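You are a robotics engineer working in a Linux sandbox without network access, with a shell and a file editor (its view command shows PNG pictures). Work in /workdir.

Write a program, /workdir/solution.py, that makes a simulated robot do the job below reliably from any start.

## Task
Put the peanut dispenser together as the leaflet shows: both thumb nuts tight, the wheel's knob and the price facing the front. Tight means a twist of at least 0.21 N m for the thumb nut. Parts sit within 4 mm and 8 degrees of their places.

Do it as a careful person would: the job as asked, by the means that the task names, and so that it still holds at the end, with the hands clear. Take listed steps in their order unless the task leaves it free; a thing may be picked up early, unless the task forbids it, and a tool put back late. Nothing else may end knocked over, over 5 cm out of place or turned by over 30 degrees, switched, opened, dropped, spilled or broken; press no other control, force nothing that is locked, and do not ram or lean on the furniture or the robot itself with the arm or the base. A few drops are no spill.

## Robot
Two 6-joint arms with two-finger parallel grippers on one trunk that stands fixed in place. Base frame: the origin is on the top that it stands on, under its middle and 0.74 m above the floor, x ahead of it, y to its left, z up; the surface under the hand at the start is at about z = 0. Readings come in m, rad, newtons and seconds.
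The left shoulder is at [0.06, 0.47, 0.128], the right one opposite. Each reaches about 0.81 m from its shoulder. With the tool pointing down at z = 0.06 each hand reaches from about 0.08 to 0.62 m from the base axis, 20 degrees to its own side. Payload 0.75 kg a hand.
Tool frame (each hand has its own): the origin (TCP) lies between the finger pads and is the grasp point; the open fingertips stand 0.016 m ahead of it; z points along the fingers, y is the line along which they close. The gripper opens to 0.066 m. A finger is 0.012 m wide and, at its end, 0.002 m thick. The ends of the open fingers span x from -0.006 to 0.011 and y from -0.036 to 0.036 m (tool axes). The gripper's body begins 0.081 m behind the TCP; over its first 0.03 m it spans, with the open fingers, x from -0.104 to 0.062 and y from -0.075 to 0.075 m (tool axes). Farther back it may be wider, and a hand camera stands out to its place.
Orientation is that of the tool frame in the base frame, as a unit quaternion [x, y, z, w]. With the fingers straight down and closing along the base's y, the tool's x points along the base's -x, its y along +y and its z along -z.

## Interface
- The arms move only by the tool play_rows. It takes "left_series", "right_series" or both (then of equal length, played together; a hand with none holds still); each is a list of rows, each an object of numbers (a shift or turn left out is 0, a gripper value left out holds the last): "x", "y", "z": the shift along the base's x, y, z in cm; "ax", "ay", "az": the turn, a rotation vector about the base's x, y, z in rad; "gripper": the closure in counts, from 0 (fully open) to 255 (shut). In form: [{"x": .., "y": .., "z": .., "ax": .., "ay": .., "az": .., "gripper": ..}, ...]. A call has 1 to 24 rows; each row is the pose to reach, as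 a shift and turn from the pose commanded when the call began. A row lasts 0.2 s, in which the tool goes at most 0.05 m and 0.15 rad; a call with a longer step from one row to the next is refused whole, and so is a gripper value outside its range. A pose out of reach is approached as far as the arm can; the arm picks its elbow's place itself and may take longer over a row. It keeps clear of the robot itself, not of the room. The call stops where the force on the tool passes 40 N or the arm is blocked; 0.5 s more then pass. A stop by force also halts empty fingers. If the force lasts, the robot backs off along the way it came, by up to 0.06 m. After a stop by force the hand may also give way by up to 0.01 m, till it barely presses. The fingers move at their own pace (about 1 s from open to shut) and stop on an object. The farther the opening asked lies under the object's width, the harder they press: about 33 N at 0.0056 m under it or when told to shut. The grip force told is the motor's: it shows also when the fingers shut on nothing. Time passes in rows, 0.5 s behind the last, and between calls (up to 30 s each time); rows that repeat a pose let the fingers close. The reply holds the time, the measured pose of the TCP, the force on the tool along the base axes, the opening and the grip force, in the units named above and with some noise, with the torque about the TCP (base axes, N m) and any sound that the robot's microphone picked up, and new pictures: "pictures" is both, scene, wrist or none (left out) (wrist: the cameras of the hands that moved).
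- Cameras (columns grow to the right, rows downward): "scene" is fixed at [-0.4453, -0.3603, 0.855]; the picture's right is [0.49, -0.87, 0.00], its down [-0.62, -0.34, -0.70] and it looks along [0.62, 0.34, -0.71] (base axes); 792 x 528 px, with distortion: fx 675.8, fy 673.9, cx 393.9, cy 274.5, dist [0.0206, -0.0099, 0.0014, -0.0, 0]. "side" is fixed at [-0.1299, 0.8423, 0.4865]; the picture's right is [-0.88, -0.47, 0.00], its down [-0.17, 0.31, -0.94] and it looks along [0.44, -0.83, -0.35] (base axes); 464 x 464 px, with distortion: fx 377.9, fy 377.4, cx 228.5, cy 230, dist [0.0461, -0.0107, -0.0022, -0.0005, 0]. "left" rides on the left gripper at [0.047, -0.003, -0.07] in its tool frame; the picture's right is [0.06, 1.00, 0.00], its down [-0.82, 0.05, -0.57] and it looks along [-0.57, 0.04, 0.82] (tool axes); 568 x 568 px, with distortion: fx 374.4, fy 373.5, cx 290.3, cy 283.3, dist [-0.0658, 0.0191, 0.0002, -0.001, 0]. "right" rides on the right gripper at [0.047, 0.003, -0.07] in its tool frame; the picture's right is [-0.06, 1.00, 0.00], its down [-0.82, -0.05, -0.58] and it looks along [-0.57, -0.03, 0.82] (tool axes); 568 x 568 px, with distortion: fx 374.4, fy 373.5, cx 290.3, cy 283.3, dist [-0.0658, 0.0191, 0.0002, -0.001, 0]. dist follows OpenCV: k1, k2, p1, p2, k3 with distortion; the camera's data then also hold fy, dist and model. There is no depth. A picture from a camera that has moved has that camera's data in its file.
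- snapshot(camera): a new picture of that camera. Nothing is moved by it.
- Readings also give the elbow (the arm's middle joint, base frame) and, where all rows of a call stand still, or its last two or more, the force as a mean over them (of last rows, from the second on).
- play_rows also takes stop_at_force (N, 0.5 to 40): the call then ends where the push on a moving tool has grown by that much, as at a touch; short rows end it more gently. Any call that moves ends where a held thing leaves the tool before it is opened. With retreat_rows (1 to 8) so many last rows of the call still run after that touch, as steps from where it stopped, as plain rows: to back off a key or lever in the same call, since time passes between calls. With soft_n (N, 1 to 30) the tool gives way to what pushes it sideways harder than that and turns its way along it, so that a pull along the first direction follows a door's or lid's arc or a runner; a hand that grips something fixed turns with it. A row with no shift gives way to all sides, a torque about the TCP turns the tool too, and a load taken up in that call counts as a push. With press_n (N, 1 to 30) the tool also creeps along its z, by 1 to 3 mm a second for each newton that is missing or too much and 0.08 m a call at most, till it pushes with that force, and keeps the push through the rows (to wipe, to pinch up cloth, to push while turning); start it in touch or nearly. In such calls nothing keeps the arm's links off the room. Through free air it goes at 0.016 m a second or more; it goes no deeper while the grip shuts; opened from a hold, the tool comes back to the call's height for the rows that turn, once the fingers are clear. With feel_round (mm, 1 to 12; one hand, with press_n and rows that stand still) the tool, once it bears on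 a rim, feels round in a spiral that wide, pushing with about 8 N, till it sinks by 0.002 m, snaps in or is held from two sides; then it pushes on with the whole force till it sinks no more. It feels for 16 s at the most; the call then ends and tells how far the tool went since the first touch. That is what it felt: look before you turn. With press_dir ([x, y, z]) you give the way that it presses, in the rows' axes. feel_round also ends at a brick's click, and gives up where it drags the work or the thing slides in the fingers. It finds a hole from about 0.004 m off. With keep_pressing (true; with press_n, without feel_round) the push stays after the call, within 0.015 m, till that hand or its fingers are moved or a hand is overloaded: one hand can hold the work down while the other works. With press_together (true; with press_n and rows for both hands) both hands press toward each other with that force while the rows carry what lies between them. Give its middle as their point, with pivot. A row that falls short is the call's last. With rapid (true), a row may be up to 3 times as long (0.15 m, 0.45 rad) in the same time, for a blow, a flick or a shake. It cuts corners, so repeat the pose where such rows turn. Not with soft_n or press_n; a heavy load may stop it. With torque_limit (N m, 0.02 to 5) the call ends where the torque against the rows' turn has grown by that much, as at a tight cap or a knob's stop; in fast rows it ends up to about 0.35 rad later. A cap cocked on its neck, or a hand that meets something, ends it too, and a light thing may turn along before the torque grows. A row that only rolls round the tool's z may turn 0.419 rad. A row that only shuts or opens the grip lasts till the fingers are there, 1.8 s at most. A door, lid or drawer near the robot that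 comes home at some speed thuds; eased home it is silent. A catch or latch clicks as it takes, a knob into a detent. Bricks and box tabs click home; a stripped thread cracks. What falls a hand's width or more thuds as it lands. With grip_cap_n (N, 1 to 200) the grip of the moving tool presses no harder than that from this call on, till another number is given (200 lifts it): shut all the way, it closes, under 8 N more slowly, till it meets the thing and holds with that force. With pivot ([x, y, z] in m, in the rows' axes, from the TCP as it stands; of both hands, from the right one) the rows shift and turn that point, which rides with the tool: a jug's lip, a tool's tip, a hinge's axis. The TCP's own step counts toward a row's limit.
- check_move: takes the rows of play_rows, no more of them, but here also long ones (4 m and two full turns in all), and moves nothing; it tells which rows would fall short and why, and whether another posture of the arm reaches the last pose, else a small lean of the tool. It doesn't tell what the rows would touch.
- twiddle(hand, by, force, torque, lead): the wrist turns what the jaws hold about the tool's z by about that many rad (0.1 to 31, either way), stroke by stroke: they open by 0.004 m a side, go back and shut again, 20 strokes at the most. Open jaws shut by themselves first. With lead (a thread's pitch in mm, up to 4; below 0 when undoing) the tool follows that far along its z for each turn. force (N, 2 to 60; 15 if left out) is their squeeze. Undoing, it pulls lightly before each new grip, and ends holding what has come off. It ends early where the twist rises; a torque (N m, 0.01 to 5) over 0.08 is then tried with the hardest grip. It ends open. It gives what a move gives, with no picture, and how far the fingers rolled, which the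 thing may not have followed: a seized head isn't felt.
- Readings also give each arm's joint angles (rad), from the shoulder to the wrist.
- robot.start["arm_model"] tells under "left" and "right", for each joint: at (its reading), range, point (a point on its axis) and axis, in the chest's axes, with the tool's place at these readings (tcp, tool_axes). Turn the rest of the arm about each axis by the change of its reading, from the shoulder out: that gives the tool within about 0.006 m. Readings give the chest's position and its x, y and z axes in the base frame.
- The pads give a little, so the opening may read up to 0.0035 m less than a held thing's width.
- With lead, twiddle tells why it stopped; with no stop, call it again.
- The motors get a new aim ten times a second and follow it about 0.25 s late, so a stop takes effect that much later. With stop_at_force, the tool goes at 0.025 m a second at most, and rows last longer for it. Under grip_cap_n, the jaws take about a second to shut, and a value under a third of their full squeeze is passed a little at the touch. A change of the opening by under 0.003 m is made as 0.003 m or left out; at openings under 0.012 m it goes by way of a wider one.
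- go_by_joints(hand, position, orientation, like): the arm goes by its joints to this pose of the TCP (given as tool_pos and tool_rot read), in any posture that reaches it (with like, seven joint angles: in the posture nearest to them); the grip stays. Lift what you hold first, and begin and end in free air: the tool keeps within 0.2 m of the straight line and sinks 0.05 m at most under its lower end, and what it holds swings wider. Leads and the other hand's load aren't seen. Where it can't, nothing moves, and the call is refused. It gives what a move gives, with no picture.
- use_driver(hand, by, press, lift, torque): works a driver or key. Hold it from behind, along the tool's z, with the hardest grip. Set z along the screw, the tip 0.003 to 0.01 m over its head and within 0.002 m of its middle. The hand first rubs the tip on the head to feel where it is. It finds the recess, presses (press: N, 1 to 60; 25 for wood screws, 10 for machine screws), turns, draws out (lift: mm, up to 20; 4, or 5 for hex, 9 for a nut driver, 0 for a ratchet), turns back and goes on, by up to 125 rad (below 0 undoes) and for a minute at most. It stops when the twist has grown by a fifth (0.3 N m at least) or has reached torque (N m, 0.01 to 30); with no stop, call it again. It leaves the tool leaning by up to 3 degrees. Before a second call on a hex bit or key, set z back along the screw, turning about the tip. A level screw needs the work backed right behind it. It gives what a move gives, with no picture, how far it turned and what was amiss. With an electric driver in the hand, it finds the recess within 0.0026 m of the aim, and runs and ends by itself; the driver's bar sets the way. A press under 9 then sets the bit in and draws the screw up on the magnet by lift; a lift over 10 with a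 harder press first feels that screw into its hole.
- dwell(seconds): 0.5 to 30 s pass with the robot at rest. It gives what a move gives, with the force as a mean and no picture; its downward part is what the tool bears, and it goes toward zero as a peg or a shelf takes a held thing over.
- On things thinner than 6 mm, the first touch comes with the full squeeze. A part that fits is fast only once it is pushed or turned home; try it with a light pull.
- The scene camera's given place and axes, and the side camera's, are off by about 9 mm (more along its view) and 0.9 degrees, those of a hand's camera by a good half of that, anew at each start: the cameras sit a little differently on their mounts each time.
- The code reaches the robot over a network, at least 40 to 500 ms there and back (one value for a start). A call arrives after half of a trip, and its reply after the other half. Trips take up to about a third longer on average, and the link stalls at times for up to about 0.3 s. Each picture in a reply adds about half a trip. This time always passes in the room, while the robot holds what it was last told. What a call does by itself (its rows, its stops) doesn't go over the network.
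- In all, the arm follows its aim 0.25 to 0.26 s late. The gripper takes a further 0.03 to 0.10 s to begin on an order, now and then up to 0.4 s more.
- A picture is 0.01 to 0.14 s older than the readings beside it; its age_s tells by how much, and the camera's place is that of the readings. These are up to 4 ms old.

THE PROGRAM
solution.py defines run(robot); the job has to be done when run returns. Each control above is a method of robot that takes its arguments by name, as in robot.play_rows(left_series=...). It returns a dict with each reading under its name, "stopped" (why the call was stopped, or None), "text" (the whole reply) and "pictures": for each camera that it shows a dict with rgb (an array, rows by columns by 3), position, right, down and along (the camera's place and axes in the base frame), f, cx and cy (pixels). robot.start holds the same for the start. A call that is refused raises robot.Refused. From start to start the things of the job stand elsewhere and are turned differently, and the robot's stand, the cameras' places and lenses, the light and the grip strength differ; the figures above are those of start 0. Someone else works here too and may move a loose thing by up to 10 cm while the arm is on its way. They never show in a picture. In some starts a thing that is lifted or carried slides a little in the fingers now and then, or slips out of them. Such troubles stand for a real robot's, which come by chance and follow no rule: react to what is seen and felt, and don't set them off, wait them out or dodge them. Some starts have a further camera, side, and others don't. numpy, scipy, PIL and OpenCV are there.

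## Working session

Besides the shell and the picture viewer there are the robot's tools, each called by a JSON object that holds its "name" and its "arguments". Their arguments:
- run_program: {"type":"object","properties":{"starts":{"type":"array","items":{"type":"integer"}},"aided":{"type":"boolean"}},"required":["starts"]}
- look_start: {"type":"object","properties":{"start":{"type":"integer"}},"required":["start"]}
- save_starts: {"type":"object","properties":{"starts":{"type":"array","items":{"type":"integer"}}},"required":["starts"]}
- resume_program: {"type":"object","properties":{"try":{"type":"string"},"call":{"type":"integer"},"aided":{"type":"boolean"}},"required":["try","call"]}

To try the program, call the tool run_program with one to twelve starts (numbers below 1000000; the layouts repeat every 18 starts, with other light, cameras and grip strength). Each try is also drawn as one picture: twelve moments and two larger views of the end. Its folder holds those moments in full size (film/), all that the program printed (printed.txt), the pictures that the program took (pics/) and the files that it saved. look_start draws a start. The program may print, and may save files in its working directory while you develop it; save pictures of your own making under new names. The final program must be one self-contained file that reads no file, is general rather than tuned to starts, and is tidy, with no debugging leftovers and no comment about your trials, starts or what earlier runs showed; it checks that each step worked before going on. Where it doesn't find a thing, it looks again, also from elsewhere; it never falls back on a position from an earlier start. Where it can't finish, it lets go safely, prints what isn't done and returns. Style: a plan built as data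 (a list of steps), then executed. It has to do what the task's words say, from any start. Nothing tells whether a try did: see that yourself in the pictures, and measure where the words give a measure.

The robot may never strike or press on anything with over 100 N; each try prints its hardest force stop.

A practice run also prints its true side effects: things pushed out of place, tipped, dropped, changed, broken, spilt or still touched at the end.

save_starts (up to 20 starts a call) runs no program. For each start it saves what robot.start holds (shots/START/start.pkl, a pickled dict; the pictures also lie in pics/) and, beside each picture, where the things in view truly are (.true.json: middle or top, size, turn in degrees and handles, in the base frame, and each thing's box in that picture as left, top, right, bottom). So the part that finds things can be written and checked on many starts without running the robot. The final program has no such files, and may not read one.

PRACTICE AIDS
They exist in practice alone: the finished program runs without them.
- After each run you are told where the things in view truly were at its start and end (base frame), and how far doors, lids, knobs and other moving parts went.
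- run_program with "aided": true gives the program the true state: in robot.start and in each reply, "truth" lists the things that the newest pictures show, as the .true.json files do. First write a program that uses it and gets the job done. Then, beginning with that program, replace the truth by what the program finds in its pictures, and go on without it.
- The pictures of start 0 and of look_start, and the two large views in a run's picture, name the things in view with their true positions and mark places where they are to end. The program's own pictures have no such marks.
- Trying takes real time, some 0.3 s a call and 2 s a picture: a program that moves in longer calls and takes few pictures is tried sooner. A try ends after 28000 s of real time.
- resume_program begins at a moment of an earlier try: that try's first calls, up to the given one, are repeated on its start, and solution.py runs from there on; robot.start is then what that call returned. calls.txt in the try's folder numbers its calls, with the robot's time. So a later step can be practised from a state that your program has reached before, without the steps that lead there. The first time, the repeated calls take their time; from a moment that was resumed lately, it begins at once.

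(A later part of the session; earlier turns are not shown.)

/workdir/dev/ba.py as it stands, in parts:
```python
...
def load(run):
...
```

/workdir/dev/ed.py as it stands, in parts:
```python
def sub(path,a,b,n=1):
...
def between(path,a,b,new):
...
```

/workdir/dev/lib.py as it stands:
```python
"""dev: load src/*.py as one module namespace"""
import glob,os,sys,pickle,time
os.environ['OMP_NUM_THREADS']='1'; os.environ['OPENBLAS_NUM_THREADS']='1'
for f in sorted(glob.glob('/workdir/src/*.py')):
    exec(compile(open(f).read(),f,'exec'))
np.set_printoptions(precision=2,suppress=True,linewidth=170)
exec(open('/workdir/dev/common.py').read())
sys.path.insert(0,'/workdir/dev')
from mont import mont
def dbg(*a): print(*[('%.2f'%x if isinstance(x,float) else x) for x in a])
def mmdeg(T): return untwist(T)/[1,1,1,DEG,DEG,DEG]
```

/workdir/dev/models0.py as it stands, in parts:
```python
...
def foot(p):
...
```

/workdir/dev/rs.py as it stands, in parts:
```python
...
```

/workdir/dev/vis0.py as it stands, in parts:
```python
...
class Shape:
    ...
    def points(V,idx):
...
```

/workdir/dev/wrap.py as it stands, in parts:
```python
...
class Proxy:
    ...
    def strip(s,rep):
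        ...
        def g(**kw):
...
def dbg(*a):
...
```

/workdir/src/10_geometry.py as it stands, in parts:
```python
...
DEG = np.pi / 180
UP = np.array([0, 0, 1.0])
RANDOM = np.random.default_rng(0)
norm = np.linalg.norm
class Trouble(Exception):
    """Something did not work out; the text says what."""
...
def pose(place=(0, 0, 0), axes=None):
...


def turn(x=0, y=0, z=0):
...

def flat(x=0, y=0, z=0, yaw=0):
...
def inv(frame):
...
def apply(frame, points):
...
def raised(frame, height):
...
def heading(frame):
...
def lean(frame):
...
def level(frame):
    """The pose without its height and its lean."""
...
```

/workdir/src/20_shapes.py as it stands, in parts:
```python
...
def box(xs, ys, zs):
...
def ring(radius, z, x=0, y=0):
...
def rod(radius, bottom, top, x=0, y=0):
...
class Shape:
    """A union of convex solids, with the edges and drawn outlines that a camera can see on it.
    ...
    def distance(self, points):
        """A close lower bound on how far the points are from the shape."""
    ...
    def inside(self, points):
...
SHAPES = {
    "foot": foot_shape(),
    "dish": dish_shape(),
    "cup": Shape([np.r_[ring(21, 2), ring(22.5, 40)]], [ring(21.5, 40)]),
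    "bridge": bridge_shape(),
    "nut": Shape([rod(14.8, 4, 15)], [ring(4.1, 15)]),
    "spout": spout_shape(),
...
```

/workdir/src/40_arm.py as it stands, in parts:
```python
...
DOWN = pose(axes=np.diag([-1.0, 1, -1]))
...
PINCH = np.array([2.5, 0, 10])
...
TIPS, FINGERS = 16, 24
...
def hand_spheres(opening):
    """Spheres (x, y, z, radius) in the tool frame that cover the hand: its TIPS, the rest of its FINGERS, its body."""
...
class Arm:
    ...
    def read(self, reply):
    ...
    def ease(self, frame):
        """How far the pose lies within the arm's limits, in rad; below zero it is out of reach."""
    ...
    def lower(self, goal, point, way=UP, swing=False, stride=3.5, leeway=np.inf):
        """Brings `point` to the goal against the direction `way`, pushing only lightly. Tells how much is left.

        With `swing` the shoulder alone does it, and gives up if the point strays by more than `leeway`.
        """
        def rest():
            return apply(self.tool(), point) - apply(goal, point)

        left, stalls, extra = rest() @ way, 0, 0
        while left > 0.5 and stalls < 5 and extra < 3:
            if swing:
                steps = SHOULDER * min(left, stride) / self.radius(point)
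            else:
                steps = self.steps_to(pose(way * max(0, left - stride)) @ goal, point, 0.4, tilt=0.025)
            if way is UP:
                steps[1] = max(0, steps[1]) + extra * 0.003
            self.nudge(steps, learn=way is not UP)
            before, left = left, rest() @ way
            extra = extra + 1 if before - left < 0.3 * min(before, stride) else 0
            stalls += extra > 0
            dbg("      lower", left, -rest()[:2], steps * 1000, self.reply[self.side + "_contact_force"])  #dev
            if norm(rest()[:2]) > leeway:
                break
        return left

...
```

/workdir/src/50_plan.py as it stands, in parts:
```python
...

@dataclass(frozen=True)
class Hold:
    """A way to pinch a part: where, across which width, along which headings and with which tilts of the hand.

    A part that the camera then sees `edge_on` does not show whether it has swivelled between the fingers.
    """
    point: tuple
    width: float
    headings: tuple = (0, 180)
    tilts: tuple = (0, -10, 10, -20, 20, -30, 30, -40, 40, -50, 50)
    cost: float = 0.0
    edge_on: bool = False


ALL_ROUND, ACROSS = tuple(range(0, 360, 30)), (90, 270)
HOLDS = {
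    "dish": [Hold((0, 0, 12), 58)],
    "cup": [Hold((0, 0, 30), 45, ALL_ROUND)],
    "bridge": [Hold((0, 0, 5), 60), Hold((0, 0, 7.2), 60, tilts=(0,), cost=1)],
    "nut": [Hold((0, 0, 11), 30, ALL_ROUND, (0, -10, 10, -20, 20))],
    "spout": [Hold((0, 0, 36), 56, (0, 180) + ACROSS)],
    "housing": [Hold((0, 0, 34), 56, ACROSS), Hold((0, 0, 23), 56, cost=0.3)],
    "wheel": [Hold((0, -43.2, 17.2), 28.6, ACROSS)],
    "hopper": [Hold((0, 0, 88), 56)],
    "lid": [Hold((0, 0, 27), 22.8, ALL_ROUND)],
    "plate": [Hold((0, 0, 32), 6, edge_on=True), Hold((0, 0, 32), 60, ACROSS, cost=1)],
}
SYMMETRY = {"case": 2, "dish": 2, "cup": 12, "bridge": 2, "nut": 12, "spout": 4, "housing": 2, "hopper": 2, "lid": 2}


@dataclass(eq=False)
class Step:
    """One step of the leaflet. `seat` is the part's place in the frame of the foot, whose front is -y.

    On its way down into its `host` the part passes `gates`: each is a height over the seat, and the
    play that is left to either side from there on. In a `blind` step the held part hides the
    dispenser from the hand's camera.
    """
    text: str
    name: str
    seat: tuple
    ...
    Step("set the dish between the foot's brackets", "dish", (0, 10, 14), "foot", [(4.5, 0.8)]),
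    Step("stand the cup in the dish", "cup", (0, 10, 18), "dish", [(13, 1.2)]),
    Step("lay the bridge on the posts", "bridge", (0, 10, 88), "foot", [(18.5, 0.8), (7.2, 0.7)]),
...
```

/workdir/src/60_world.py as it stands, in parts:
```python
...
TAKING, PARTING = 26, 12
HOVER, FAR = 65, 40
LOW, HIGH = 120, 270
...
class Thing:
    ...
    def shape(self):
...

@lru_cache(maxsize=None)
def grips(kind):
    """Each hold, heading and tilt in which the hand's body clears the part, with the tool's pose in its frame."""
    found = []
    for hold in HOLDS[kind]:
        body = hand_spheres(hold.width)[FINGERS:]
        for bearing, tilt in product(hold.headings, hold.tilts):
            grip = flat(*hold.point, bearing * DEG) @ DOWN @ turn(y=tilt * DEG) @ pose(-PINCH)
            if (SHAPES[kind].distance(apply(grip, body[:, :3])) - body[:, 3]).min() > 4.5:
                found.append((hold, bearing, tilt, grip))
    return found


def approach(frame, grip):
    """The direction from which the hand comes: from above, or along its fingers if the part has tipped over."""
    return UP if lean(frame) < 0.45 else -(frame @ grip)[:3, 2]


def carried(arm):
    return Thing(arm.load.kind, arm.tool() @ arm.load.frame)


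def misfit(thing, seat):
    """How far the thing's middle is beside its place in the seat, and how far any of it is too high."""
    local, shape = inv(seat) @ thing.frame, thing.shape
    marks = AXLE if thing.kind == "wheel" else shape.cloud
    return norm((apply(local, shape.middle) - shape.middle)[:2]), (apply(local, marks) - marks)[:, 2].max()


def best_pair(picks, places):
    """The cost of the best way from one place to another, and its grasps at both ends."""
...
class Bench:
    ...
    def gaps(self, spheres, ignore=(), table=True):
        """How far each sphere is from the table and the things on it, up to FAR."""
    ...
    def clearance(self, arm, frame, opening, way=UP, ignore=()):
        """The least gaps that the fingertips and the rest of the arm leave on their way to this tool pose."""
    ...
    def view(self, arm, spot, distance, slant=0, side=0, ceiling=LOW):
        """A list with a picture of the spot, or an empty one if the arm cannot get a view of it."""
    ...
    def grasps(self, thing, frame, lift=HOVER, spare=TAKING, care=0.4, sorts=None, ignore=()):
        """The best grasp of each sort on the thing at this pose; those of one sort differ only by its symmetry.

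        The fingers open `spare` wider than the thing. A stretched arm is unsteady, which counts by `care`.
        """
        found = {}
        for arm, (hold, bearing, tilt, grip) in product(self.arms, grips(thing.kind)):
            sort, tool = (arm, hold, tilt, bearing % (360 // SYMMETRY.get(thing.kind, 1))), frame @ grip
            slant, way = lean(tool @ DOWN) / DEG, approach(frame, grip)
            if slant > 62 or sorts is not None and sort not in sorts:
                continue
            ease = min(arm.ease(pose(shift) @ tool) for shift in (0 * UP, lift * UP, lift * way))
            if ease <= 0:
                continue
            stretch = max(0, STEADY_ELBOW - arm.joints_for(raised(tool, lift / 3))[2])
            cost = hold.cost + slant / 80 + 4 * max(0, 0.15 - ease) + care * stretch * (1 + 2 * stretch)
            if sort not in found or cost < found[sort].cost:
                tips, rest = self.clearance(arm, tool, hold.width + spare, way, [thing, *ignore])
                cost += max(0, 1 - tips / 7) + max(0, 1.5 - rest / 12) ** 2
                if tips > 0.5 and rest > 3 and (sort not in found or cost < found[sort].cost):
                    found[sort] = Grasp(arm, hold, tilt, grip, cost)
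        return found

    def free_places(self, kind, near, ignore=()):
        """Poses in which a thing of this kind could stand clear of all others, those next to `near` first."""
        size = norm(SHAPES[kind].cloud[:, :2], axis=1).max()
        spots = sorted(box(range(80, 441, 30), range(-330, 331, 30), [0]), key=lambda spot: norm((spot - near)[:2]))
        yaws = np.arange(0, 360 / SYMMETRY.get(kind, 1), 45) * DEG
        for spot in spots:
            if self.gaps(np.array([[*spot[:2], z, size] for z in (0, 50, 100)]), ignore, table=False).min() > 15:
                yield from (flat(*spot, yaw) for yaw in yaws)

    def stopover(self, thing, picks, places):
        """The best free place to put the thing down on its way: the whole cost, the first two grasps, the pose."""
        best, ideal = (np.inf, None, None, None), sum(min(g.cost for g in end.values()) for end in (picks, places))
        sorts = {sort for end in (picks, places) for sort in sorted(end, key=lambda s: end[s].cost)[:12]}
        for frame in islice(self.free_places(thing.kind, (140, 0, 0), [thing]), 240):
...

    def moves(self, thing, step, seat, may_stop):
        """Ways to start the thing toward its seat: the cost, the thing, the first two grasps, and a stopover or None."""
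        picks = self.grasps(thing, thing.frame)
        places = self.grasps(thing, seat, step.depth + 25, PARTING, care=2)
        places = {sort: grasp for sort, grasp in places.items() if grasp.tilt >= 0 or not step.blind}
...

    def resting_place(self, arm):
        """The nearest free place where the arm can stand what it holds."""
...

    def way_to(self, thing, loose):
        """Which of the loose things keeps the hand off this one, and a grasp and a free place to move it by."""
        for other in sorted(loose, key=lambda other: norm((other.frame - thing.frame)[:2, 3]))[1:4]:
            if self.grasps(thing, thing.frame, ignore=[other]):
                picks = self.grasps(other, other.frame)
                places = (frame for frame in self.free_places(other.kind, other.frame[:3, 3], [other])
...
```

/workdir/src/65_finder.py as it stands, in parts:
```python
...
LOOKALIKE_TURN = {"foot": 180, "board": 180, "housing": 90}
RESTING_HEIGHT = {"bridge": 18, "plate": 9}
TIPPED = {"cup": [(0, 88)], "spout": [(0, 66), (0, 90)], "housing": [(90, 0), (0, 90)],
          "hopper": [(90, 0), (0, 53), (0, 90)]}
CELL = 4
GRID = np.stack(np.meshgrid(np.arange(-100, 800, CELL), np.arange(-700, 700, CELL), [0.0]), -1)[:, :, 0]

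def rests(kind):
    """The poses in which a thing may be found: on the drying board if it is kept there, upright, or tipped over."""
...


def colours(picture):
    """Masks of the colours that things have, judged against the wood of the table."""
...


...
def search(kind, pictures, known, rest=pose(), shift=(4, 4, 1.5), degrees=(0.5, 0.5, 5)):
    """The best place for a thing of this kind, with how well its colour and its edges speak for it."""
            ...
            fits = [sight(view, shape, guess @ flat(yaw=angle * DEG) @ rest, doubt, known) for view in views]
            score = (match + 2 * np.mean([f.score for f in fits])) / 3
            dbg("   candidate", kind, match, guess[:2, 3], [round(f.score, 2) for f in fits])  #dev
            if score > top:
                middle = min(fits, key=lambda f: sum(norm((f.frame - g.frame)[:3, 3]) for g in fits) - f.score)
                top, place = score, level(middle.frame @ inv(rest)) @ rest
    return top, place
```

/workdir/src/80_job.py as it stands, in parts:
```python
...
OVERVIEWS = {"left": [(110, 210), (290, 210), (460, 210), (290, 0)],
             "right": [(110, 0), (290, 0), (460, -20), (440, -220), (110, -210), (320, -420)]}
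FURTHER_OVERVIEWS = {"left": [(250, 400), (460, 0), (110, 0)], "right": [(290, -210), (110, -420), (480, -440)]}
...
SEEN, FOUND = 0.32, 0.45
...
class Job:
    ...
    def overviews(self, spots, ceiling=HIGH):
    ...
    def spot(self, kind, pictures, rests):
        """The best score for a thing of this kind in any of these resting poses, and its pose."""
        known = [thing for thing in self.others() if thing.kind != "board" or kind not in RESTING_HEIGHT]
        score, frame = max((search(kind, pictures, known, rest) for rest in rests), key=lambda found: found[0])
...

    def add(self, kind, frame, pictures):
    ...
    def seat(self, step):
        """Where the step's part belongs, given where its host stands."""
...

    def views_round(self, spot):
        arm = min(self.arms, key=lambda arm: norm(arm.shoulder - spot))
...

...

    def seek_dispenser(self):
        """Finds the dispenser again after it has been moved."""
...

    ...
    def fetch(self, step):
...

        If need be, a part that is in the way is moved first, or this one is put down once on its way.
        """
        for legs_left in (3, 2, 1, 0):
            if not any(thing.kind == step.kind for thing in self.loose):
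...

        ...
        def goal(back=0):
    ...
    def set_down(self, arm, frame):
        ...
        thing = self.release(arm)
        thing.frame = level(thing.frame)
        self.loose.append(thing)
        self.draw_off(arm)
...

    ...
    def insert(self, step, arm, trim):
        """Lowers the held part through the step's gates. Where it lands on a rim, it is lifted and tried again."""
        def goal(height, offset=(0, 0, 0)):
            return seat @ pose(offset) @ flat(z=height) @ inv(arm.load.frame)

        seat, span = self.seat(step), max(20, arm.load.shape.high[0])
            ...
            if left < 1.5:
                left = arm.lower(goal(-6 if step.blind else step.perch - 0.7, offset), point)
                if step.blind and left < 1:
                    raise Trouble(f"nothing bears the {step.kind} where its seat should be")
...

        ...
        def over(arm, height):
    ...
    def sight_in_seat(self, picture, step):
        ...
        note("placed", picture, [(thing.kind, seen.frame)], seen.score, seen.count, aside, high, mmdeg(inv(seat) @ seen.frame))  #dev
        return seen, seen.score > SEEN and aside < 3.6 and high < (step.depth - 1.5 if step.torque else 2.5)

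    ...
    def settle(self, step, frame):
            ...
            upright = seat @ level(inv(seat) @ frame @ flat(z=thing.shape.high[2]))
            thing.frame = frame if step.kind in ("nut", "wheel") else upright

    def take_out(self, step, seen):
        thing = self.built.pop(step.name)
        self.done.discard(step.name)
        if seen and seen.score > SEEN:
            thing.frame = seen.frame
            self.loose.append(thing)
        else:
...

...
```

View /workdir/v/a.jpg

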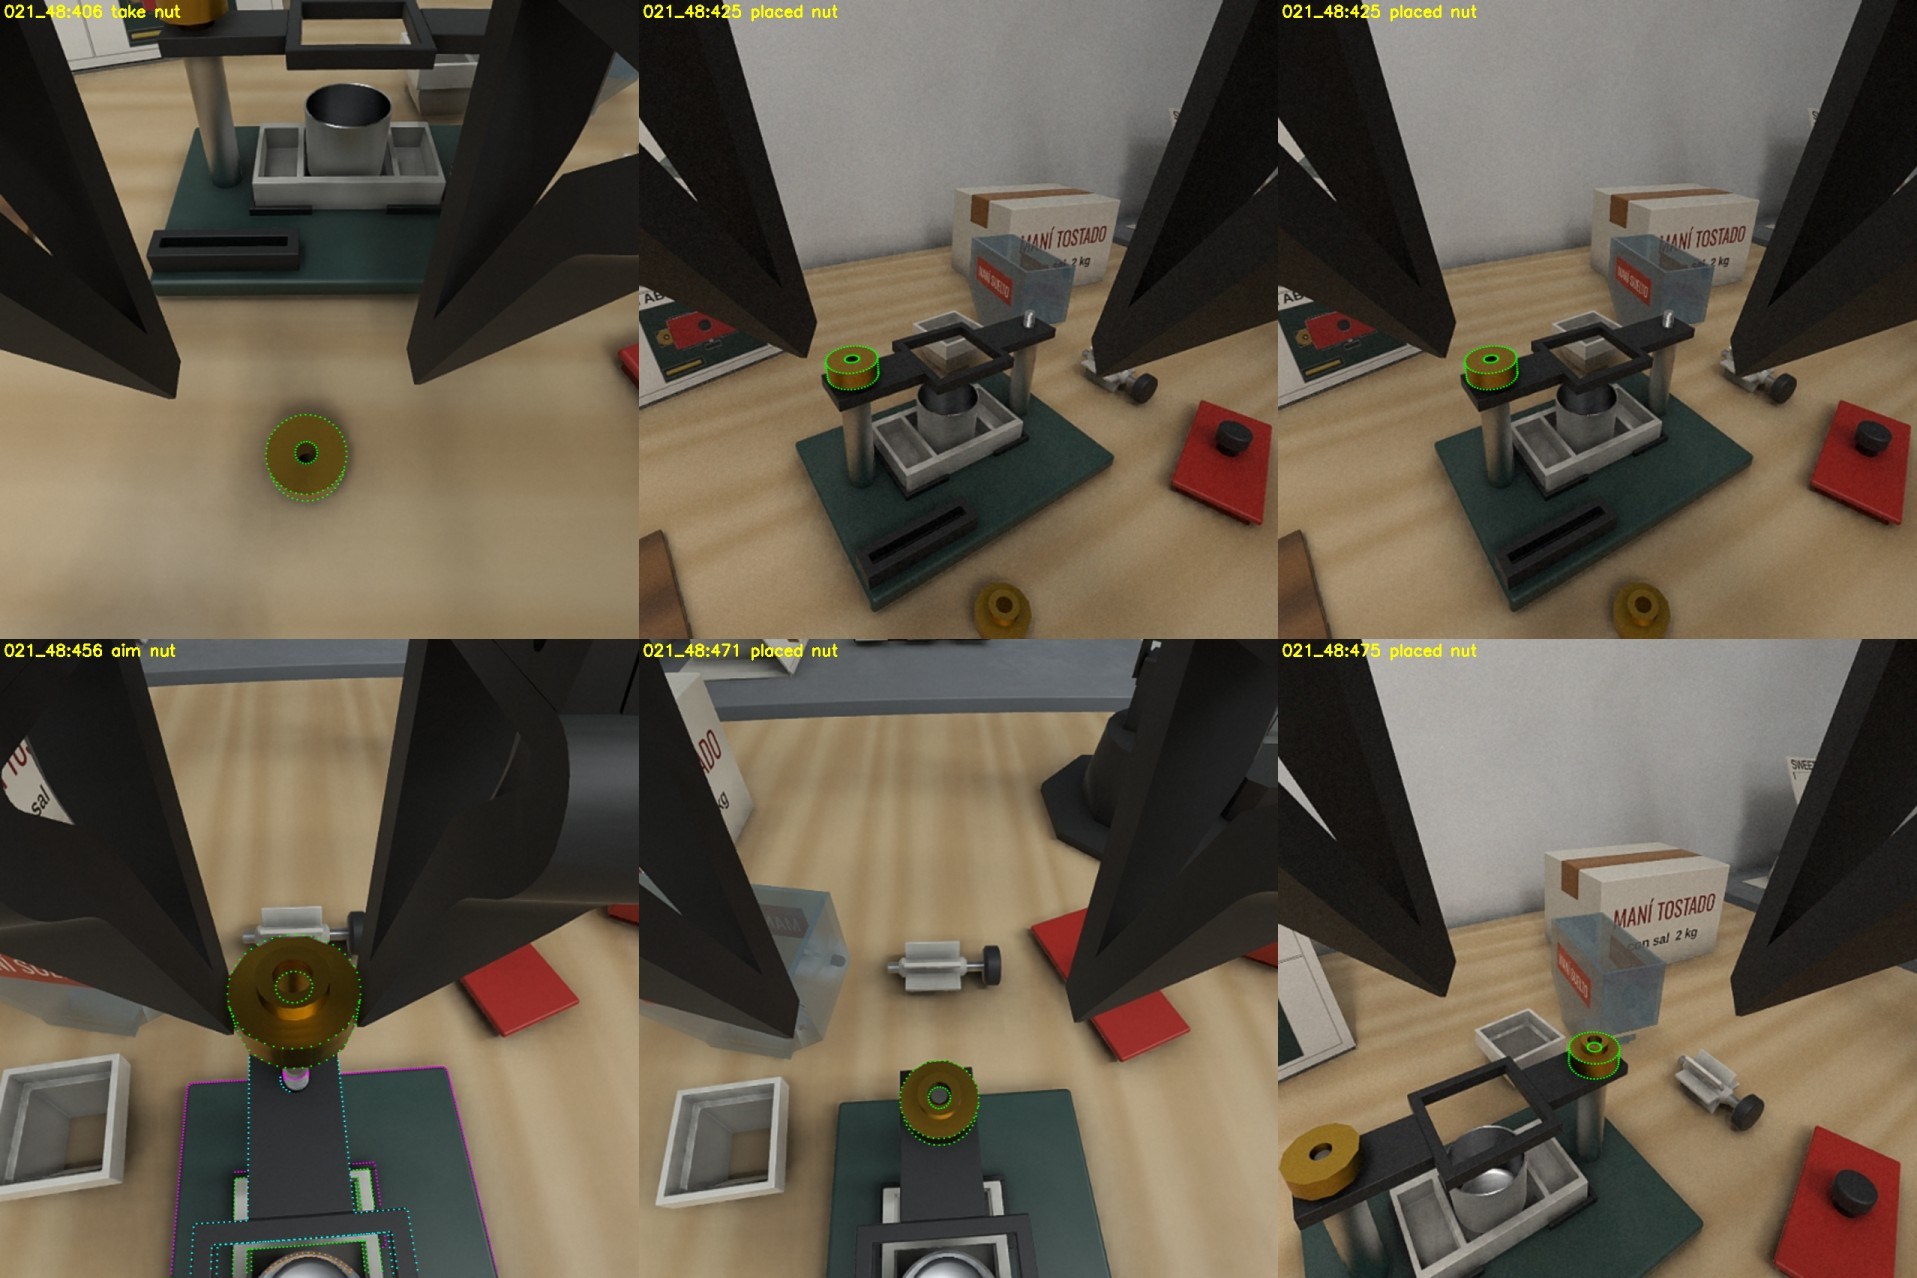

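```bash
cd /workdir && cat > /tmp/s.py <<'EOF'
import glob,re,sys,collections,numpy as np
np.set_printoptions(precision=1,suppress=True,linewidth=200)
R=collections.defaultdict(list)
for f in sorted(glob.glob('runs/%s_*/dbg.txt'%sys.argv[1])):
    at=None
    for l in open(f):
        if 'FETCH' in l: side=[w for w in l.split()[4:] if w in('left','right')][-1]; at=None
        m=re.search(r'ATTEMPT .*\] \[(.*)\]',l)
        if m: rc=[float(x) for x in m[1].split()]
        m=re.search(r'   at \[(.*)\]',l)
        if m: at=[float(x) for x in m[1].split()]
        if '] placed' in l and at:
            p=[float(x) for x in re.search(r'\[([^\[]*)\]$',l.strip())[1].split()]
            R[l.split()[3],side].append(rc[:2]+at[:2]+p[:2]+[int(f.split('start')[1].split('/')[0])]); at=None
print('foot frame: outward for the right arm is (-0.86, 0.5), for the left (0.9, 0.43);  columns: attempt xy | last aim xy | placed xy')
for k,v in R.items():
    v=np.array(v); print(k,len(v),'mean',v[:,:6].mean(0),'sd',v[:,:6].std(0))
for k in [('cup','right'),('lid','right')]: print(k); print(np.array(R[k]))
EOF
python /tmp/s.py 021; head -c 700 $(ls shots/0/pics/*.true.json | head -1)
```

```text
foot frame: outward for the right arm is (-0.86, 0.5), for the left (0.9, 0.43);  columns: attempt xy | last aim xy | placed xy
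('dish', 'right') 11 mean [ 0.3 -0.2 -0.4  0.4 -0.3  0.4] sd [0.5 0.3 0.3 0.4 0.4 0.4]
('cup', 'right') 11 mean [ 0.6 -0.3 -1.   0.6 -0.9  0.5] sd [0.5 0.7 0.7 0.8 0.6 0.7]
('bridge', 'left') 12 mean [-0.3 -0.5  0.3 -0.1  0.1  0. ] sd [0.5 0.4 0.4 0.5 0.5 0.5]
('nut', 'left') 6 mean [-0.8 -0.1 -0.2 -0.1 -0.2 -0.1] sd [0.3 0.2 0.3 0.2 0.3 0.2]
('nut', 'right') 18 mean [ 0.4 -0.2  0.5 -0.2  0.4 -0.2] sd [0.6 0.4 0.6 0.2 0.5 0.2]
('spout', 'right') 11 mean [ 0.2 -0.3  0.2 -0.1  0.2 -0.1] sd [0.4 0.2 0.4 0.3 0.4 0.2]
('housing', 'right') 11 mean [-0.3  0.2 -0.4  0.5 -0.3  0.6] sd [0.9 0.6 0.5 0.3 0.5 0.1]
('wheel', 'right') 11 mean [ 0.6 -0.3 -0.3  0.9  0.2  0.5] sd [0.6 0.7 0.4 0.3 1.8 0.5]
('hopper', 'right') 11 mean [-0.2  0.4 -0.4  0.8  0.2  0.7] sd [0.9 0.7 0.7 0.4 0.6 0.5]
('lid', 'right') 11 mean [-0.8  0.2 -1.4  0.6 -0.6  0. ] sd [1.1 0.7 0.7 0.6 0.6 0.7]
('plate', 'left') 11 mean [-0.7 -0.3 -0.1 -0.   0.1 -0.2] sd [1.  0.4 1.4 0.5 1.1 0.2]
('dish', 'left') 1 mean [-1.  -1.4  0.3  0.1  0.7  0.6] sd [0. 0. 0. 0. 0. 0.]
('cup', 'left') 1 mean [-0.1 -0.8  1.9  0.1  1.3  0. ] sd [0. 0. 0. 0. 0. 0.]
('cup', 'right')
[[ 0.6  0.8 -0.9  0.3 -0.4 -0.1 37. ]
 [ 0.8  0.2 -0.8  0.1 -1.4  0.5 38. ]
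 [ 0.3  0.  -0.7 -0.2 -1.  -0.1 39. ]
 [ 0.  -0.1 -0.2 -0.  -0.5  0.2 40. ]
 [ 0.1 -1.  -1.1  0.2 -1.  -0.2 41. ]
 [ 0.  -0.6 -1.7  0.8 -1.7  0.7 42. ]
 [ 0.7  0.8 -0.8  2.1 -0.2  1.4 43. ]
 [ 0.8 -0.6 -2.3  1.4 -1.4  1.1 45. ]
 [ 1.6 -0.3  0.6 -0.3  0.2 -0.2 46. ]
 [ 0.5 -1.  -1.6  2.1 -1.6  1.9 47. ]
 [ 1.5 -1.1 -1.2  0.4 -0.5  0.1 48. ]]
('lid', 'right')
[[-0.2 -1.3 -0.5 -1.1  0.1 -1.7 37. ]
 [-2.3  0.4 -1.5  0.8 -1.1  0.6 38. ]
 [ 0.1 -0.2 -1.6  0.9 -1.   0.7 39. ]
 [ 0.1  0.4 -0.8  0.8  0.1 -0.7 40. ]
 [ 0.7  0.2 -1.8  1.1 -1.9  0.6 41. ]
 [-1.5 -0.9 -0.6  0.8 -0.8  0.  42. ]
 [-2.   1.3 -0.6  0.2 -0.7 -0.1 43. ]
 [ 0.6  0.8 -2.4  1.2 -1.1  1.  44. ]
 [-1.7  0.4 -2.8  0.3  0.2  0.  45. ]
 [-0.2  0.5 -1.2  0.3 -0.6 -0.2 46. ]
 [-2.4  0.3 -1.1  0.9 -0.3 -0.2 47. ]]
{"time_s": 0.0, "things": [{"name": "catch dish", "centre": [0.112, 0.116, 0.009], "size": [0.1, 0.058, 0.018], "yaw": -136.0, "tilt": 0, "foot_top_z": [0.0, 0.018]}, {"name": "measuring cup", "centre": [0.151, -0.255, 0.02], "size": [0.045, 0.044, 0.04], "yaw": 17.0, "tilt": 0, "foot_top_z": [0.0, 0.04]}, {"name": "dispenser bridge", "centre": [0.286, 0.174, 0.022], "size": [0.17, 0.06, 0.008], "yaw": -92.0, "tilt": 0, "foot_top_z": [0.018, 0.026], "box": [467, -10, 581, 21]}, {"name": "price plate", "centre": [0.356, 0.171, 0.03], "size": [0.06, 0.006, 0.042], "yaw": -92.0, "tilt": 0, "foot_top_z": [0.009, 0.051], "box": [443, 76, 562, 110]}, {"name": "dispenser spout", "centre": [0.509, -
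```

```bash
cd /workdir && for s in 47 45 42; do grep -A6 "ATTEMPT cup" runs/021_start$s/dbg.txt | grep -E "ATTEMPT|lower|  at" | cut -c1-140; done; for s in 39 44; do grep -A8 -E "ATTEMPT (housing|hopper|lid)" runs/021_start$s/dbg.txt | grep -E "ATTEMPT|lower|  at" | cut -c1-140; done
```

```text
[218 433s] ATTEMPT cup [0. 0.] [ 0.45 -1.01  7.58] -1.92 q2 1.35
[219 434s]       lower 4.22 [0.02 0.99] [ -1.13   0.    16.78   0.   -26.21   0.  ] [1.7, 2.5, 2.0]
[220 435s]       lower 0.80 [-1.28 -0.98] [ 1.2  10.57 -5.84  0.    0.    0.  ] [-3.6, -6.1, 2.4]
[221 436s]       lower 0.72 [-1.65 -1.71] [1.02 0.   5.03 0.   0.   0.  ] [1.4, 2.0, 5.6]
[222 437s]       lower 0.31 [-1.88 -1.43] [0.   3.   8.07 0.   0.   0.  ] [5.2, 6.8, 11.3]
[183 376s] ATTEMPT cup [0. 0.] [ 0.83 -0.6   9.3 ] -0.20 q2 1.49
[184 377s]       lower 5.81 [0.77 0.91] [ 0.   10.53 -6.03  0.    0.   -0.  ] [-5.6, -7.5, -0.1]
[185 378s]       lower 1.52 [ 1.3  -0.37] [  1.84   0.    15.6    0.   -28.56  -0.  ] [1.9, 0.9, 3.5]
[186 380s]       lower 1.16 [-0.69 -2.12] [ -2.24   4.42  -2.35   0.     0.   -14.66] [-3.1, -4.0, 2.9]
[187 381s]       lower 1.00 [-1.21 -2.47] [-1.33  3.    6.97  0.    0.   -0.  ] [2.8, 2.9, 7.8]
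[188 382s]       lower 0.90 [-1.42 -2.14] [-0.92  6.    9.2   0.    0.   -0.  ] [5.4, 8.1, 10.0]
[210 382s] ATTEMPT cup [0. 0.] [ 0.   -0.61  9.67] 0.17 q2 1.52
[211 383s]       lower 6.20 [0.81 0.73] [-1.13  9.96 -3.77  0.    0.    0.  ] [-2.9, -6.8, 0.2]
[212 384s]       lower 0.96 [-0.28 -0.83] [ -0.     0.    19.72   0.   -31.33   0.  ] [2.4, 4.1, 11.0]
[213 385s]       lower 0.96 [-0.48 -1.03] [-0.    0.77  2.21  0.    0.    0.  ] [-1.8, -2.6, 9.2]
[214 386s]       lower 0.90 [-0.93 -1.83] [-0.    3.2   3.16  0.    0.    0.  ] [2.5, 4.8, 13.1]
[215 388s]       lower 0.82 [-1.03 -1.97] [-0.    6.    6.35  0.    0.    0.  ] [4.0, 6.2, 13.5]
[592 1148s] ATTEMPT housing [0. 0.] [ 0.76 -0.71  4.54] 0.04 q2 1.38
[593 1150s]       lower 0.65 [-0.12 -0.31] [ -0.     0.    18.04   0.   -25.03  -0.  ] [3.7, 5.5, 8.7]
[594 1151s]       lower 0.45 [-0.38 -0.78] [-0.    0.65  0.    0.    0.   -0.  ] [0.9, 2.7, 9.1]
[595 1151s]    at [-0.71  0.51 -0.38  0.29  0.14 -0.58]
[677 1292s] ATTEMPT hopper [0. 0.] [-0.5   1.42  4.25] -0.25 q2 1.41
[678 1293s]       lower 6.29 [-1.64 -0.76] [  2.74   0.    30.55   0.   -25.68  -0.  ] [-1.9, -3.9, 7.6]
[679 1294s]       lower 6.28 [-1.31 -0.52] [ 2.06  3.25  5.69  0.    0.   -0.  ] [4.3, 2.3, 12.1]
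[680 1296s]       lower 6.29 [-1.44 -0.65] [ 1.78  7.28  4.41  0.    0.   -0.  ] [-3.2, -4.9, 4.7]
[681 1297s]       lower 6.28 [-1.21 -0.62] [ 1.85  9.76  5.05  0.    0.   -0.  ] [4.0, 2.4, 15.0]
[735 1396s] ATTEMPT lid [0. 0.] [ 0.14 -0.21  5.  ] 0.50 q2 1.44
[736 1398s]       lower 6.35 [0.38 0.09] [-0.    5.66  2.62  0.    0.    0.  ] [-2.3, -4.6, -0.1]
[737 1399s]       lower 6.00 [-2.38 -2.84] [ -2.59   0.    32.41   0.   -35.79   0.  ] [-0.3, 2.0, 15.3]
[738 1400s]       lower 5.94 [-2.17 -2.64] [ 2.32  3.   16.57  0.    0.    0.  ] [1.5, 3.7, 14.2]
[739 1402s]       lower 5.67 [-1.29 -1.76] [ 2.02  6.   15.56  0.    0.   14.35] [0.1, 1.8, 12.1]
[590 1076s] ATTEMPT housing [0. 0.] [-2.01 -0.45  8.81] 4.31 q2 1.40
[591 1076s]    at [-1.34 -0.77  9.03 -0.34  0.56 -0.34]
[596 1085s] ATTEMPT housing [0. 0.] [-0.47 -0.74  4.54] 0.04 q2 1.41
[597 1086s]       lower 3.31 [ 0.47 -0.24] [-1.7   7.64 -0.    0.    0.   -0.  ] [-2.9, -9.1, 3.4]
[598 1088s]       lower 3.30 [ 0.19 -0.14] [-1.02  7.43 -0.    0.    0.   -0.  ] [-1.2, -2.0, 6.7]
[599 1089s]       lower 3.30 [ 0.19 -0.24] [-0.  10.3 -0.   0.   0.  -0. ] [-3.2, -9.5, 6.2]
[600 1090s]       lower 3.29 [ 0.09 -0.27] [-0.   13.07 -0.    0.    0.   -0.  ] [-3.4, -7.5, 10.1]
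[690 1220s] ATTEMPT hopper [0. 0.] [-0.05 -0.2   4.19] -0.31 q2 1.36
[691 1221s]       lower 6.23 [-0.53 -1.45] [  1.19   0.    25.75   0.   -25.44  -0.  ] [4.0, 2.5, 12.0]
[692 1222s]       lower 6.26 [-0.63 -1.93] [-0.    2.02  6.51  0.    0.   -0.  ] [2.5, 2.9, 11.1]
[693 1224s]       lower 6.37 [-0.59 -1.94] [ -0.     3.61   8.31   0.     0.   -10.07] [-1.1, -3.1, 6.3]
[694 1225s]       lower 6.37 [-0.59 -1.94] [-0.    6.81  8.06  0.    0.   -0.  ] [2.2, 1.7, 10.2]
[742 1301s] ATTEMPT lid [0. 0.] [0.6  0.77 4.09] -0.41 q2 1.43
[743 1302s]       lower 6.44 [-0.58 -1.86] [  4.95   0.    27.67   0.   -30.87  -0.  ] [2.5, 3.0, 7.9]
[744 1303s]       lower 6.48 [-0.92 -2.05] [-1.13  0.   10.37  0.    0.   -0.  ] [2.0, 2.3, 6.9]
[745 1304s]       lower 6.84 [-1.1  -3.26] [-0.87  3.   11.5   0.    0.   -0.  ] [1.6, 2.5, 8.3]
[746 1306s]       lower 6.61 [-1.26 -2.75] [-1.97  6.   15.82  0.    0.   -0.  ] [3.3, 5.0, 13.1]
```

```bash
cd /workdir && cat > /tmp/e1.py <<'EOF'
exec(open('dev/ed.py').read())
sub('20','''Shape([rod(14.8, 4, 15)], [ring(4.1, 15)])''','''Shape([rod(14.8, 4, 15), rod(7.3, 0, 4)], [ring(4.1, 0), ring(4.1, 15)])''')
sub('40','''        With `swing` the shoulder alone does it, and gives up if the point strays by more than `leeway`.
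''','''        With `swing` the shoulder alone does it, and gives up if the point strays by more than `leeway`.
        The wrist is left alone on the last stretch.
''')
sub('40','''point, 0.4, tilt=0.025)''','''point, 0.4, 30, 0.025 if left > 12 else 1)''')
between('50','@dataclass(frozen=True)','SYMMETRY =','''@dataclass(frozen=True)
class Hold:
    """A way to pinch a part: where, across which width, along which headings and with which tilts of the hand.

    The point turns with the heading. A part that the camera sees `edge_on` does not show whether it has swivelled.
    """
    point: tuple
    width: float
    headings: tuple = (0, 180)
    tilts: tuple = (0, -10, 10, -20, 20, -30, 30, -40, 40, -50, 50)
    cost: float = 0.0
    edge_on: bool = False


ALL_ROUND, SQUARE, ACROSS = tuple(range(0, 360, 30)), (0, 90, 180, 270), (90, 270)
HOLDS = {
    "dish": [Hold((0, 0, 12), 58)],
    "cup": [Hold((0, 0, 30), 45, ALL_ROUND)],
    "bridge": [Hold((0, 0, 5), 60), Hold((0, 0, 7.2), 60, tilts=(0,), cost=1)],
    "nut": [Hold((0, 0, 11), 30, ALL_ROUND, (0, -10, 10, -20, 20))],
    "spout": [Hold((0, 0, 36), 56, SQUARE)],
    "housing": [Hold((0, 0, 34), 56, ACROSS), Hold((0, 0, 23), 56, cost=0.3)],
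    "wheel": [Hold((-43.2, 0, 17.2), 28.6, (90,)), Hold((43.2, 0, 17.2), 28.6, (270,))],
    "hopper": [Hold((0, 0, 88), 56)],
    "lid": [Hold((0, 0, 27), 22.8, ALL_ROUND)],
    "plate": [Hold((0, 0, 32), 6, edge_on=True), Hold((0, 0, 32), 60, ACROSS, cost=1)],
}
ASLANT = (-55, -45, -35, 35, 45, 55)
ANY_TILT = ASLANT + (-145, -135, -125, -90, 90, 125, 135, 145, 180)
RIGHTING_HOLDS = {
    "dish": [Hold((0, 0, 9), 58, tilts=ANY_TILT)],
    "cup": [Hold((0, 0, 24), 44, ALL_ROUND, ANY_TILT)],
    "nut": [Hold((0, 0, z), 30, ALL_ROUND, ANY_TILT) for z in (6, 10)],
    "spout": [Hold((0, 0, 32), 56, SQUARE, ANY_TILT)],
    "housing": [Hold((0, 0, 23), 56, SQUARE, ANY_TILT)],
    "hopper": [Hold((0, 0, 80), 56, tilts=ANY_TILT), Hold((0, 0, 4), 48, ACROSS, (-90, 90), cost=1)]
    + [Hold((0, y, 100), 3, ACROSS, ASLANT) for y in (-58.5, 58.5)],
}
TIPPED = {"dish": [(0, 90), (0, 180)], "cup": [(0, 88), (0, 180)], "nut": [(0, 90), (0, 180)],
          "spout": [(0, 66), (0, 90), (0, 180)], "housing": [(90, 0), (0, 90), (0, 180)],
          "hopper": [(90, 0), (0, 48), (0, 90), (0, 180)]}
''')
sub('50','''"hopper": 2, "lid": 2}
''','''"hopper": 2, "lid": 2}
ON_THE_BOARD = {"bridge": 18, "plate": 9}
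''')
sub('50','''"dish", [(13, 1.2)])''','''"dish", [(13, 1.2), (3.5, 1.2)])''')
between('65','RESTING_HEIGHT = {','CELL = 4','')
between('65','def rests(kind)','def colours(','')
sub('80','RESTING_HEIGHT','ON_THE_BOARD')
between('60','@lru_cache(maxsize=None)','def carried(','''@lru_cache(maxsize=None)
def grips(kind, righting):
    """Each hold, heading and tilt in which the hand's body clears the part, with the tool's pose in its frame."""
    found = []
    for hold in RIGHTING_HOLDS.get(kind, ()) if righting else HOLDS[kind]:
        body = hand_spheres(hold.width)[FINGERS:]
        for bearing, tilt in product(hold.headings, hold.tilts):
            grip = turn(z=bearing * DEG) @ pose(hold.point) @ DOWN @ turn(y=tilt * DEG) @ pose(-PINCH)
            if (SHAPES[kind].distance(apply(grip, body[:, :3])) - body[:, 3]).min() > 4.5:
                found.append((hold, bearing, tilt, grip))
    return found


def rests(kind):
    """The poses in which a thing may be found: on the drying board if it is kept there, upright, or tipped over."""
    on_board = [flat(z=ON_THE_BOARD[kind])] if kind in ON_THE_BOARD else []
    turns = [turn(x * DEG, y * DEG) for x, y in TIPPED.get(kind, ())]
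    return on_board + [pose()] + [raised(t, -apply(t, SHAPES[kind].hull.points)[:, 2].min()) for t in turns]


def tipped(frame):
    return lean(frame) > 0.5


def approach(frame, grip):
    """The direction from which the hand comes: from above, or along its fingers if the part has tipped over."""
    return -(frame @ grip)[:3, 2] if tipped(frame) else UP


''')
sub('60','''        for arm, (hold, bearing, tilt, grip) in product(self.arms, grips(thing.kind)):''','''        for arm, (hold, bearing, tilt, grip) in product(self.arms, grips(thing.kind, tipped(thing.frame))):''')
between('60','    def free_places(','    def stopover(','''    def free_places(self, kind, near, ignore=(), rest=pose()):
        """Poses in which a thing of this kind could rest clear of all others, those next to `near` first."""
        size = norm(apply(rest, SHAPES[kind].cloud)[:, :2], axis=1).max()
        spots = sorted(box(range(80, 441, 30), range(-330, 331, 30), [0]), key=lambda spot: norm((spot - near)[:2]))
        yaws = np.arange(0, 360 / (1 if tipped(rest) else SYMMETRY.get(kind, 1)), 45) * DEG
        for spot in spots:
            if self.gaps(np.array([[*spot[:2], z, size] for z in (0, 50, 100)]), ignore, table=False).min() > 15:
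                yield from (flat(*spot, yaw) @ rest for yaw in yaws)

''')
between('60','    def resting_place(','    def way_to(','''    def righting(self, thing):
        """Two grasps and a free place that bring a tipped thing upright, or to where it can be turned further."""
        picks = self.grasps(thing, thing.frame)
        for rest in sorted(rests(thing.kind), key=lean) if picks else ():
            options = []
            sorts = {sort for sort, pick in picks.items() if abs(abs(pick.tilt) - lean(rest) / DEG) < 60}
            places = self.free_places(thing.kind, thing.frame[:3, 3], [thing], rest)
            for frame in islice(places, 0, 500, 3) if sorts and lean(rest) < lean(thing.frame) + 0.2 else ():
                cost, pick, put = best_pair(picks, self.grasps(thing, frame, sorts=sorts))
                if tipped(rest) and cost < np.inf:
                    onward = [g.cost for g in self.grasps(thing, frame).values() if abs(g.tilt) < lean(rest) / DEG - 10]
                    cost += min(onward, default=np.inf)
                if cost < np.inf:
                    options.append((cost, pick, put, frame))
                if len(options) == 30:
                    break
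            if options:
                return min(options, key=lambda option: option[0])
        return np.inf, None, None, None

    def resting_place(self, arm):
        """The nearest free place where the arm can leave what it holds, upright if it can."""
        kind = arm.load.kind
        for rest in sorted(rests(kind)[kind in ON_THE_BOARD:], key=lean):
            for place in self.free_places(kind, arm.tool()[:3, 3], rest=rest):
                for yaw in np.arange(0, 2 * np.pi, 2 * np.pi / SYMMETRY.get(kind, 1)):
                    tool = place @ flat(yaw=yaw) @ inv(arm.load.frame)
                    if min(arm.ease(tool), arm.ease(raised(tool, HOVER))) > 0.1:
                        tips, others = self.clearance(arm, tool, arm.hold.width + TAKING)
                        if tips > -3 and others > 5:
                            return tool @ arm.load.frame
        raise Trouble(f"there is no free place for the {kind}")

''')
sub('60','''        picks = self.grasps(thing, thing.frame)
        places = self.grasps(thing, seat,''','''        if tipped(thing.frame):
            cost, pick, put, frame = self.righting(thing)
            yield cost + 5, thing, pick, put, frame
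            return
        picks = self.grasps(thing, thing.frame)
        places = self.grasps(thing, seat,''')
sub('60','''            if self.grasps(thing, thing.frame, ignore=[other]):
''','''            if self.grasps(thing, thing.frame, ignore=[other]) and not tipped(other.frame):
''')
sub('80','''        for legs_left in (3, 2, 1, 0):''','''        for legs_left in range(6, -1, -1):''')
sub('80','''        If need be, a part that is in the way is moved first, or this one is put down once on its way.''',
 '''        If need be, a part that is in the way is moved first, or this one is righted or put down on its way.''')
sub('80','''        thing.frame = level(thing.frame)
''','''        thing.frame = frame
''')
between('80','    def views_round(','    def seek_dispenser(','''    def views_round(self, spot, distance, slant):
        arm = min(self.arms, key=lambda arm: norm(arm.shoulder - spot))
        return [picture for side in (0, 90, -90) for picture in self.bench.view(arm, spot, distance, slant, side)]

    def seek(self, kind):
        """Looks for a part that has gone, first round its last place and then all over the table."""
        pictures = self.views_round(self.last_seen.get(kind, self.foot.frame[:3, 3]), 380, 5)
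        for spots, needed in ((None, FOUND + 0.1), (OVERVIEWS, FOUND + 0.05), (FURTHER_OVERVIEWS, FOUND)):
            pictures += self.overviews(spots, LOW) if spots else []
            score, frame = self.spot(kind, pictures, rests(kind))
            if score > FOUND - 0.1:
                pictures += self.views_round(apply(frame, SHAPES[kind].middle), 270, 30)
                score, frame = self.spot(kind, pictures, rests(kind))
            if score > needed:
                return self.add(kind, frame, pictures)
        raise Trouble(f"the {kind} is not to be seen")

''')
sub('65','''            score = (match + 2 * np.mean([f.score for f in fits])) / 3
            dbg("   candidate", kind, match, guess[:2, 3], [round(f.score, 2) for f in fits])  #dev
            if score > top:
                middle = min(fits, key=lambda f: sum(norm((f.frame - g.frame)[:3, 3]) for g in fits) - f.score)
                top, place = score, level(middle.frame @ inv(rest)) @ rest
''','''            middle = min(fits, key=lambda f: sum(norm((f.frame - g.frame)[:3, 3]) for g in fits) - f.score)
            frame = level(middle.frame @ inv(rest)) @ rest
            discord = np.mean([norm(apply(f.frame - frame, shape.middle)) for f in fits])
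            score = (match + 2 * np.mean([f.score for f in fits])) / 3 - np.clip(0.03 * (discord - 2), 0, 0.08)
            dbg("   candidate", kind, lean(rest) / DEG, match, guess[:2, 3], [round(f.score, 2) for f in fits], discord, score)  #dev
            if score > top:
                top, place = score, frame
''')
sub('80','''                left = arm.lower(goal(-6 if step.blind else step.perch - 0.7, offset), point)
''','''                centred = apply(inv(seat) @ self.foot.frame, step.seat).clip(-gate.play, gate.play) * (1, 1, 0)
                left = arm.lower(goal(-6 if step.blind else step.perch - 0.7, centred), point)
''')
sub('80','''        """Lowers the held part through the step's gates. Where it lands on a rim, it is lifted and tried again."""''',
'''        """Lowers the held part through the step's gates. Where it lands on a rim, it is lifted and tried again.

        On the last stretch it is steered toward the dispenser's axis, so that the parts' play does not add up.
        """''')
sub('80','''        return seen, seen.score > SEEN and aside < 3.6 and high < (step.depth - 1.5 if step.torque else 2.5)''',
'''        return seen, seen.score > SEEN and aside < 3.6 and -3 < high < (step.depth - 1.5 if step.torque else 2.5)''')
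sub('80','''        thing = self.built.pop(step.name)
        self.done.discard(step.name)
        if seen and seen.score > SEEN:
            thing.frame = seen.frame
''','''        """Counts a part as loose where it was seen, or else as lost. A nut that sits too low is upside down."""
        thing = self.built.pop(step.name)
        self.done.discard(step.name)
        if seen and seen.score > SEEN:
            inverted = step.torque and (seen.frame - self.seat(step))[2, 3] < -3
            thing.frame = seen.frame @ flat(z=19) @ DOWN if inverted else seen.frame
''')
EOF
python /tmp/e1.py && cat > dev/t25.py <<'EOF'
exec(open('/workdir/dev/rs.py').read())
# resting poses: hull faces that hold the centre of mass
for kind in ['dish','cup','nut','spout','housing','hopper','lid','wheel']:
    s=SHAPES[kind]; P=RANDOM.uniform(s.low,s.high,(60000,3)); c=P[s.inside(P)].mean(0); E=s.hull.equations
    D=RANDOM.normal(size=(4000,3)); D/=norm(D,axis=1,keepdims=True); V=s.hull.points[s.hull.vertices]-c
    for it in range(400):
        h=D@V.T; w=np.exp((h-h.max(1,keepdims=True))/0.15); g=(w/w.sum(1,keepdims=True))@V; g-=(g*D).sum(1,keepdims=True)*D
        D-=g*0.0012*(1 if it<300 else 0.1); D/=norm(D,axis=1,keepdims=True)
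    C=Counter((int(round(np.degrees(np.arccos(-d[2]))/2)*2), 'x' if abs(d[1])>abs(d[0]) else 'y') for d in D)
    print(kind,c,[(k,v//40) for k,v in C.most_common(8)])
EOF
python dev/t25.py
```

```text
dish [ 0.22 -0.28  6.52] [((0, 'y'), 41), ((180, 'y'), 35), ((90, 'x'), 16), ((90, 'y'), 5), ((180, 'x'), 0), ((0, 'x'), 0)]
cup [-0.05  0.05 21.47] [((88, 'x'), 33), ((88, 'y'), 33), ((180, 'x'), 17), ((0, 'x'), 15)]
nut [-0.04  0.    8.91] [((0, 'y'), 33), ((180, 'y'), 30), ((90, 'x'), 17), ((90, 'y'), 17), ((0, 'x'), 0), ((8, 'y'), 0), ((12, 'x'), 0), ((32, 'x'), 0)]
spout [ 0.15  0.1  24.62] [((66, 'x'), 34), ((66, 'y'), 31), ((180, 'y'), 24), ((0, 'y'), 10)]
housing [ 0.19 -0.15 24.12] [((90, 'y'), 32), ((90, 'x'), 32), ((180, 'y'), 18), ((0, 'y'), 16)]
hopper [ 0.6  -0.1  58.81] [((90, 'x'), 58), ((54, 'y'), 13), ((180, 'y'), 12), ((90, 'y'), 11), ((0, 'y'), 5)]
lid [ 0.14 -0.01  7.89] [((0, 'y'), 54), ((130, 'x'), 25), ((180, 'y'), 20), ((132, 'x'), 0), ((156, 'x'), 0), ((12, 'x'), 0), ((158, 'x'), 0)]
wheel [ -0.02 -11.68  17.24] [((120, 'y'), 31), ((60, 'y'), 29), ((0, 'x'), 15), ((180, 'x'), 15), ((90, 'x'), 3), ((92, 'y'), 0), ((90, 'y'), 0), ((30, 'y'), 0)]
```

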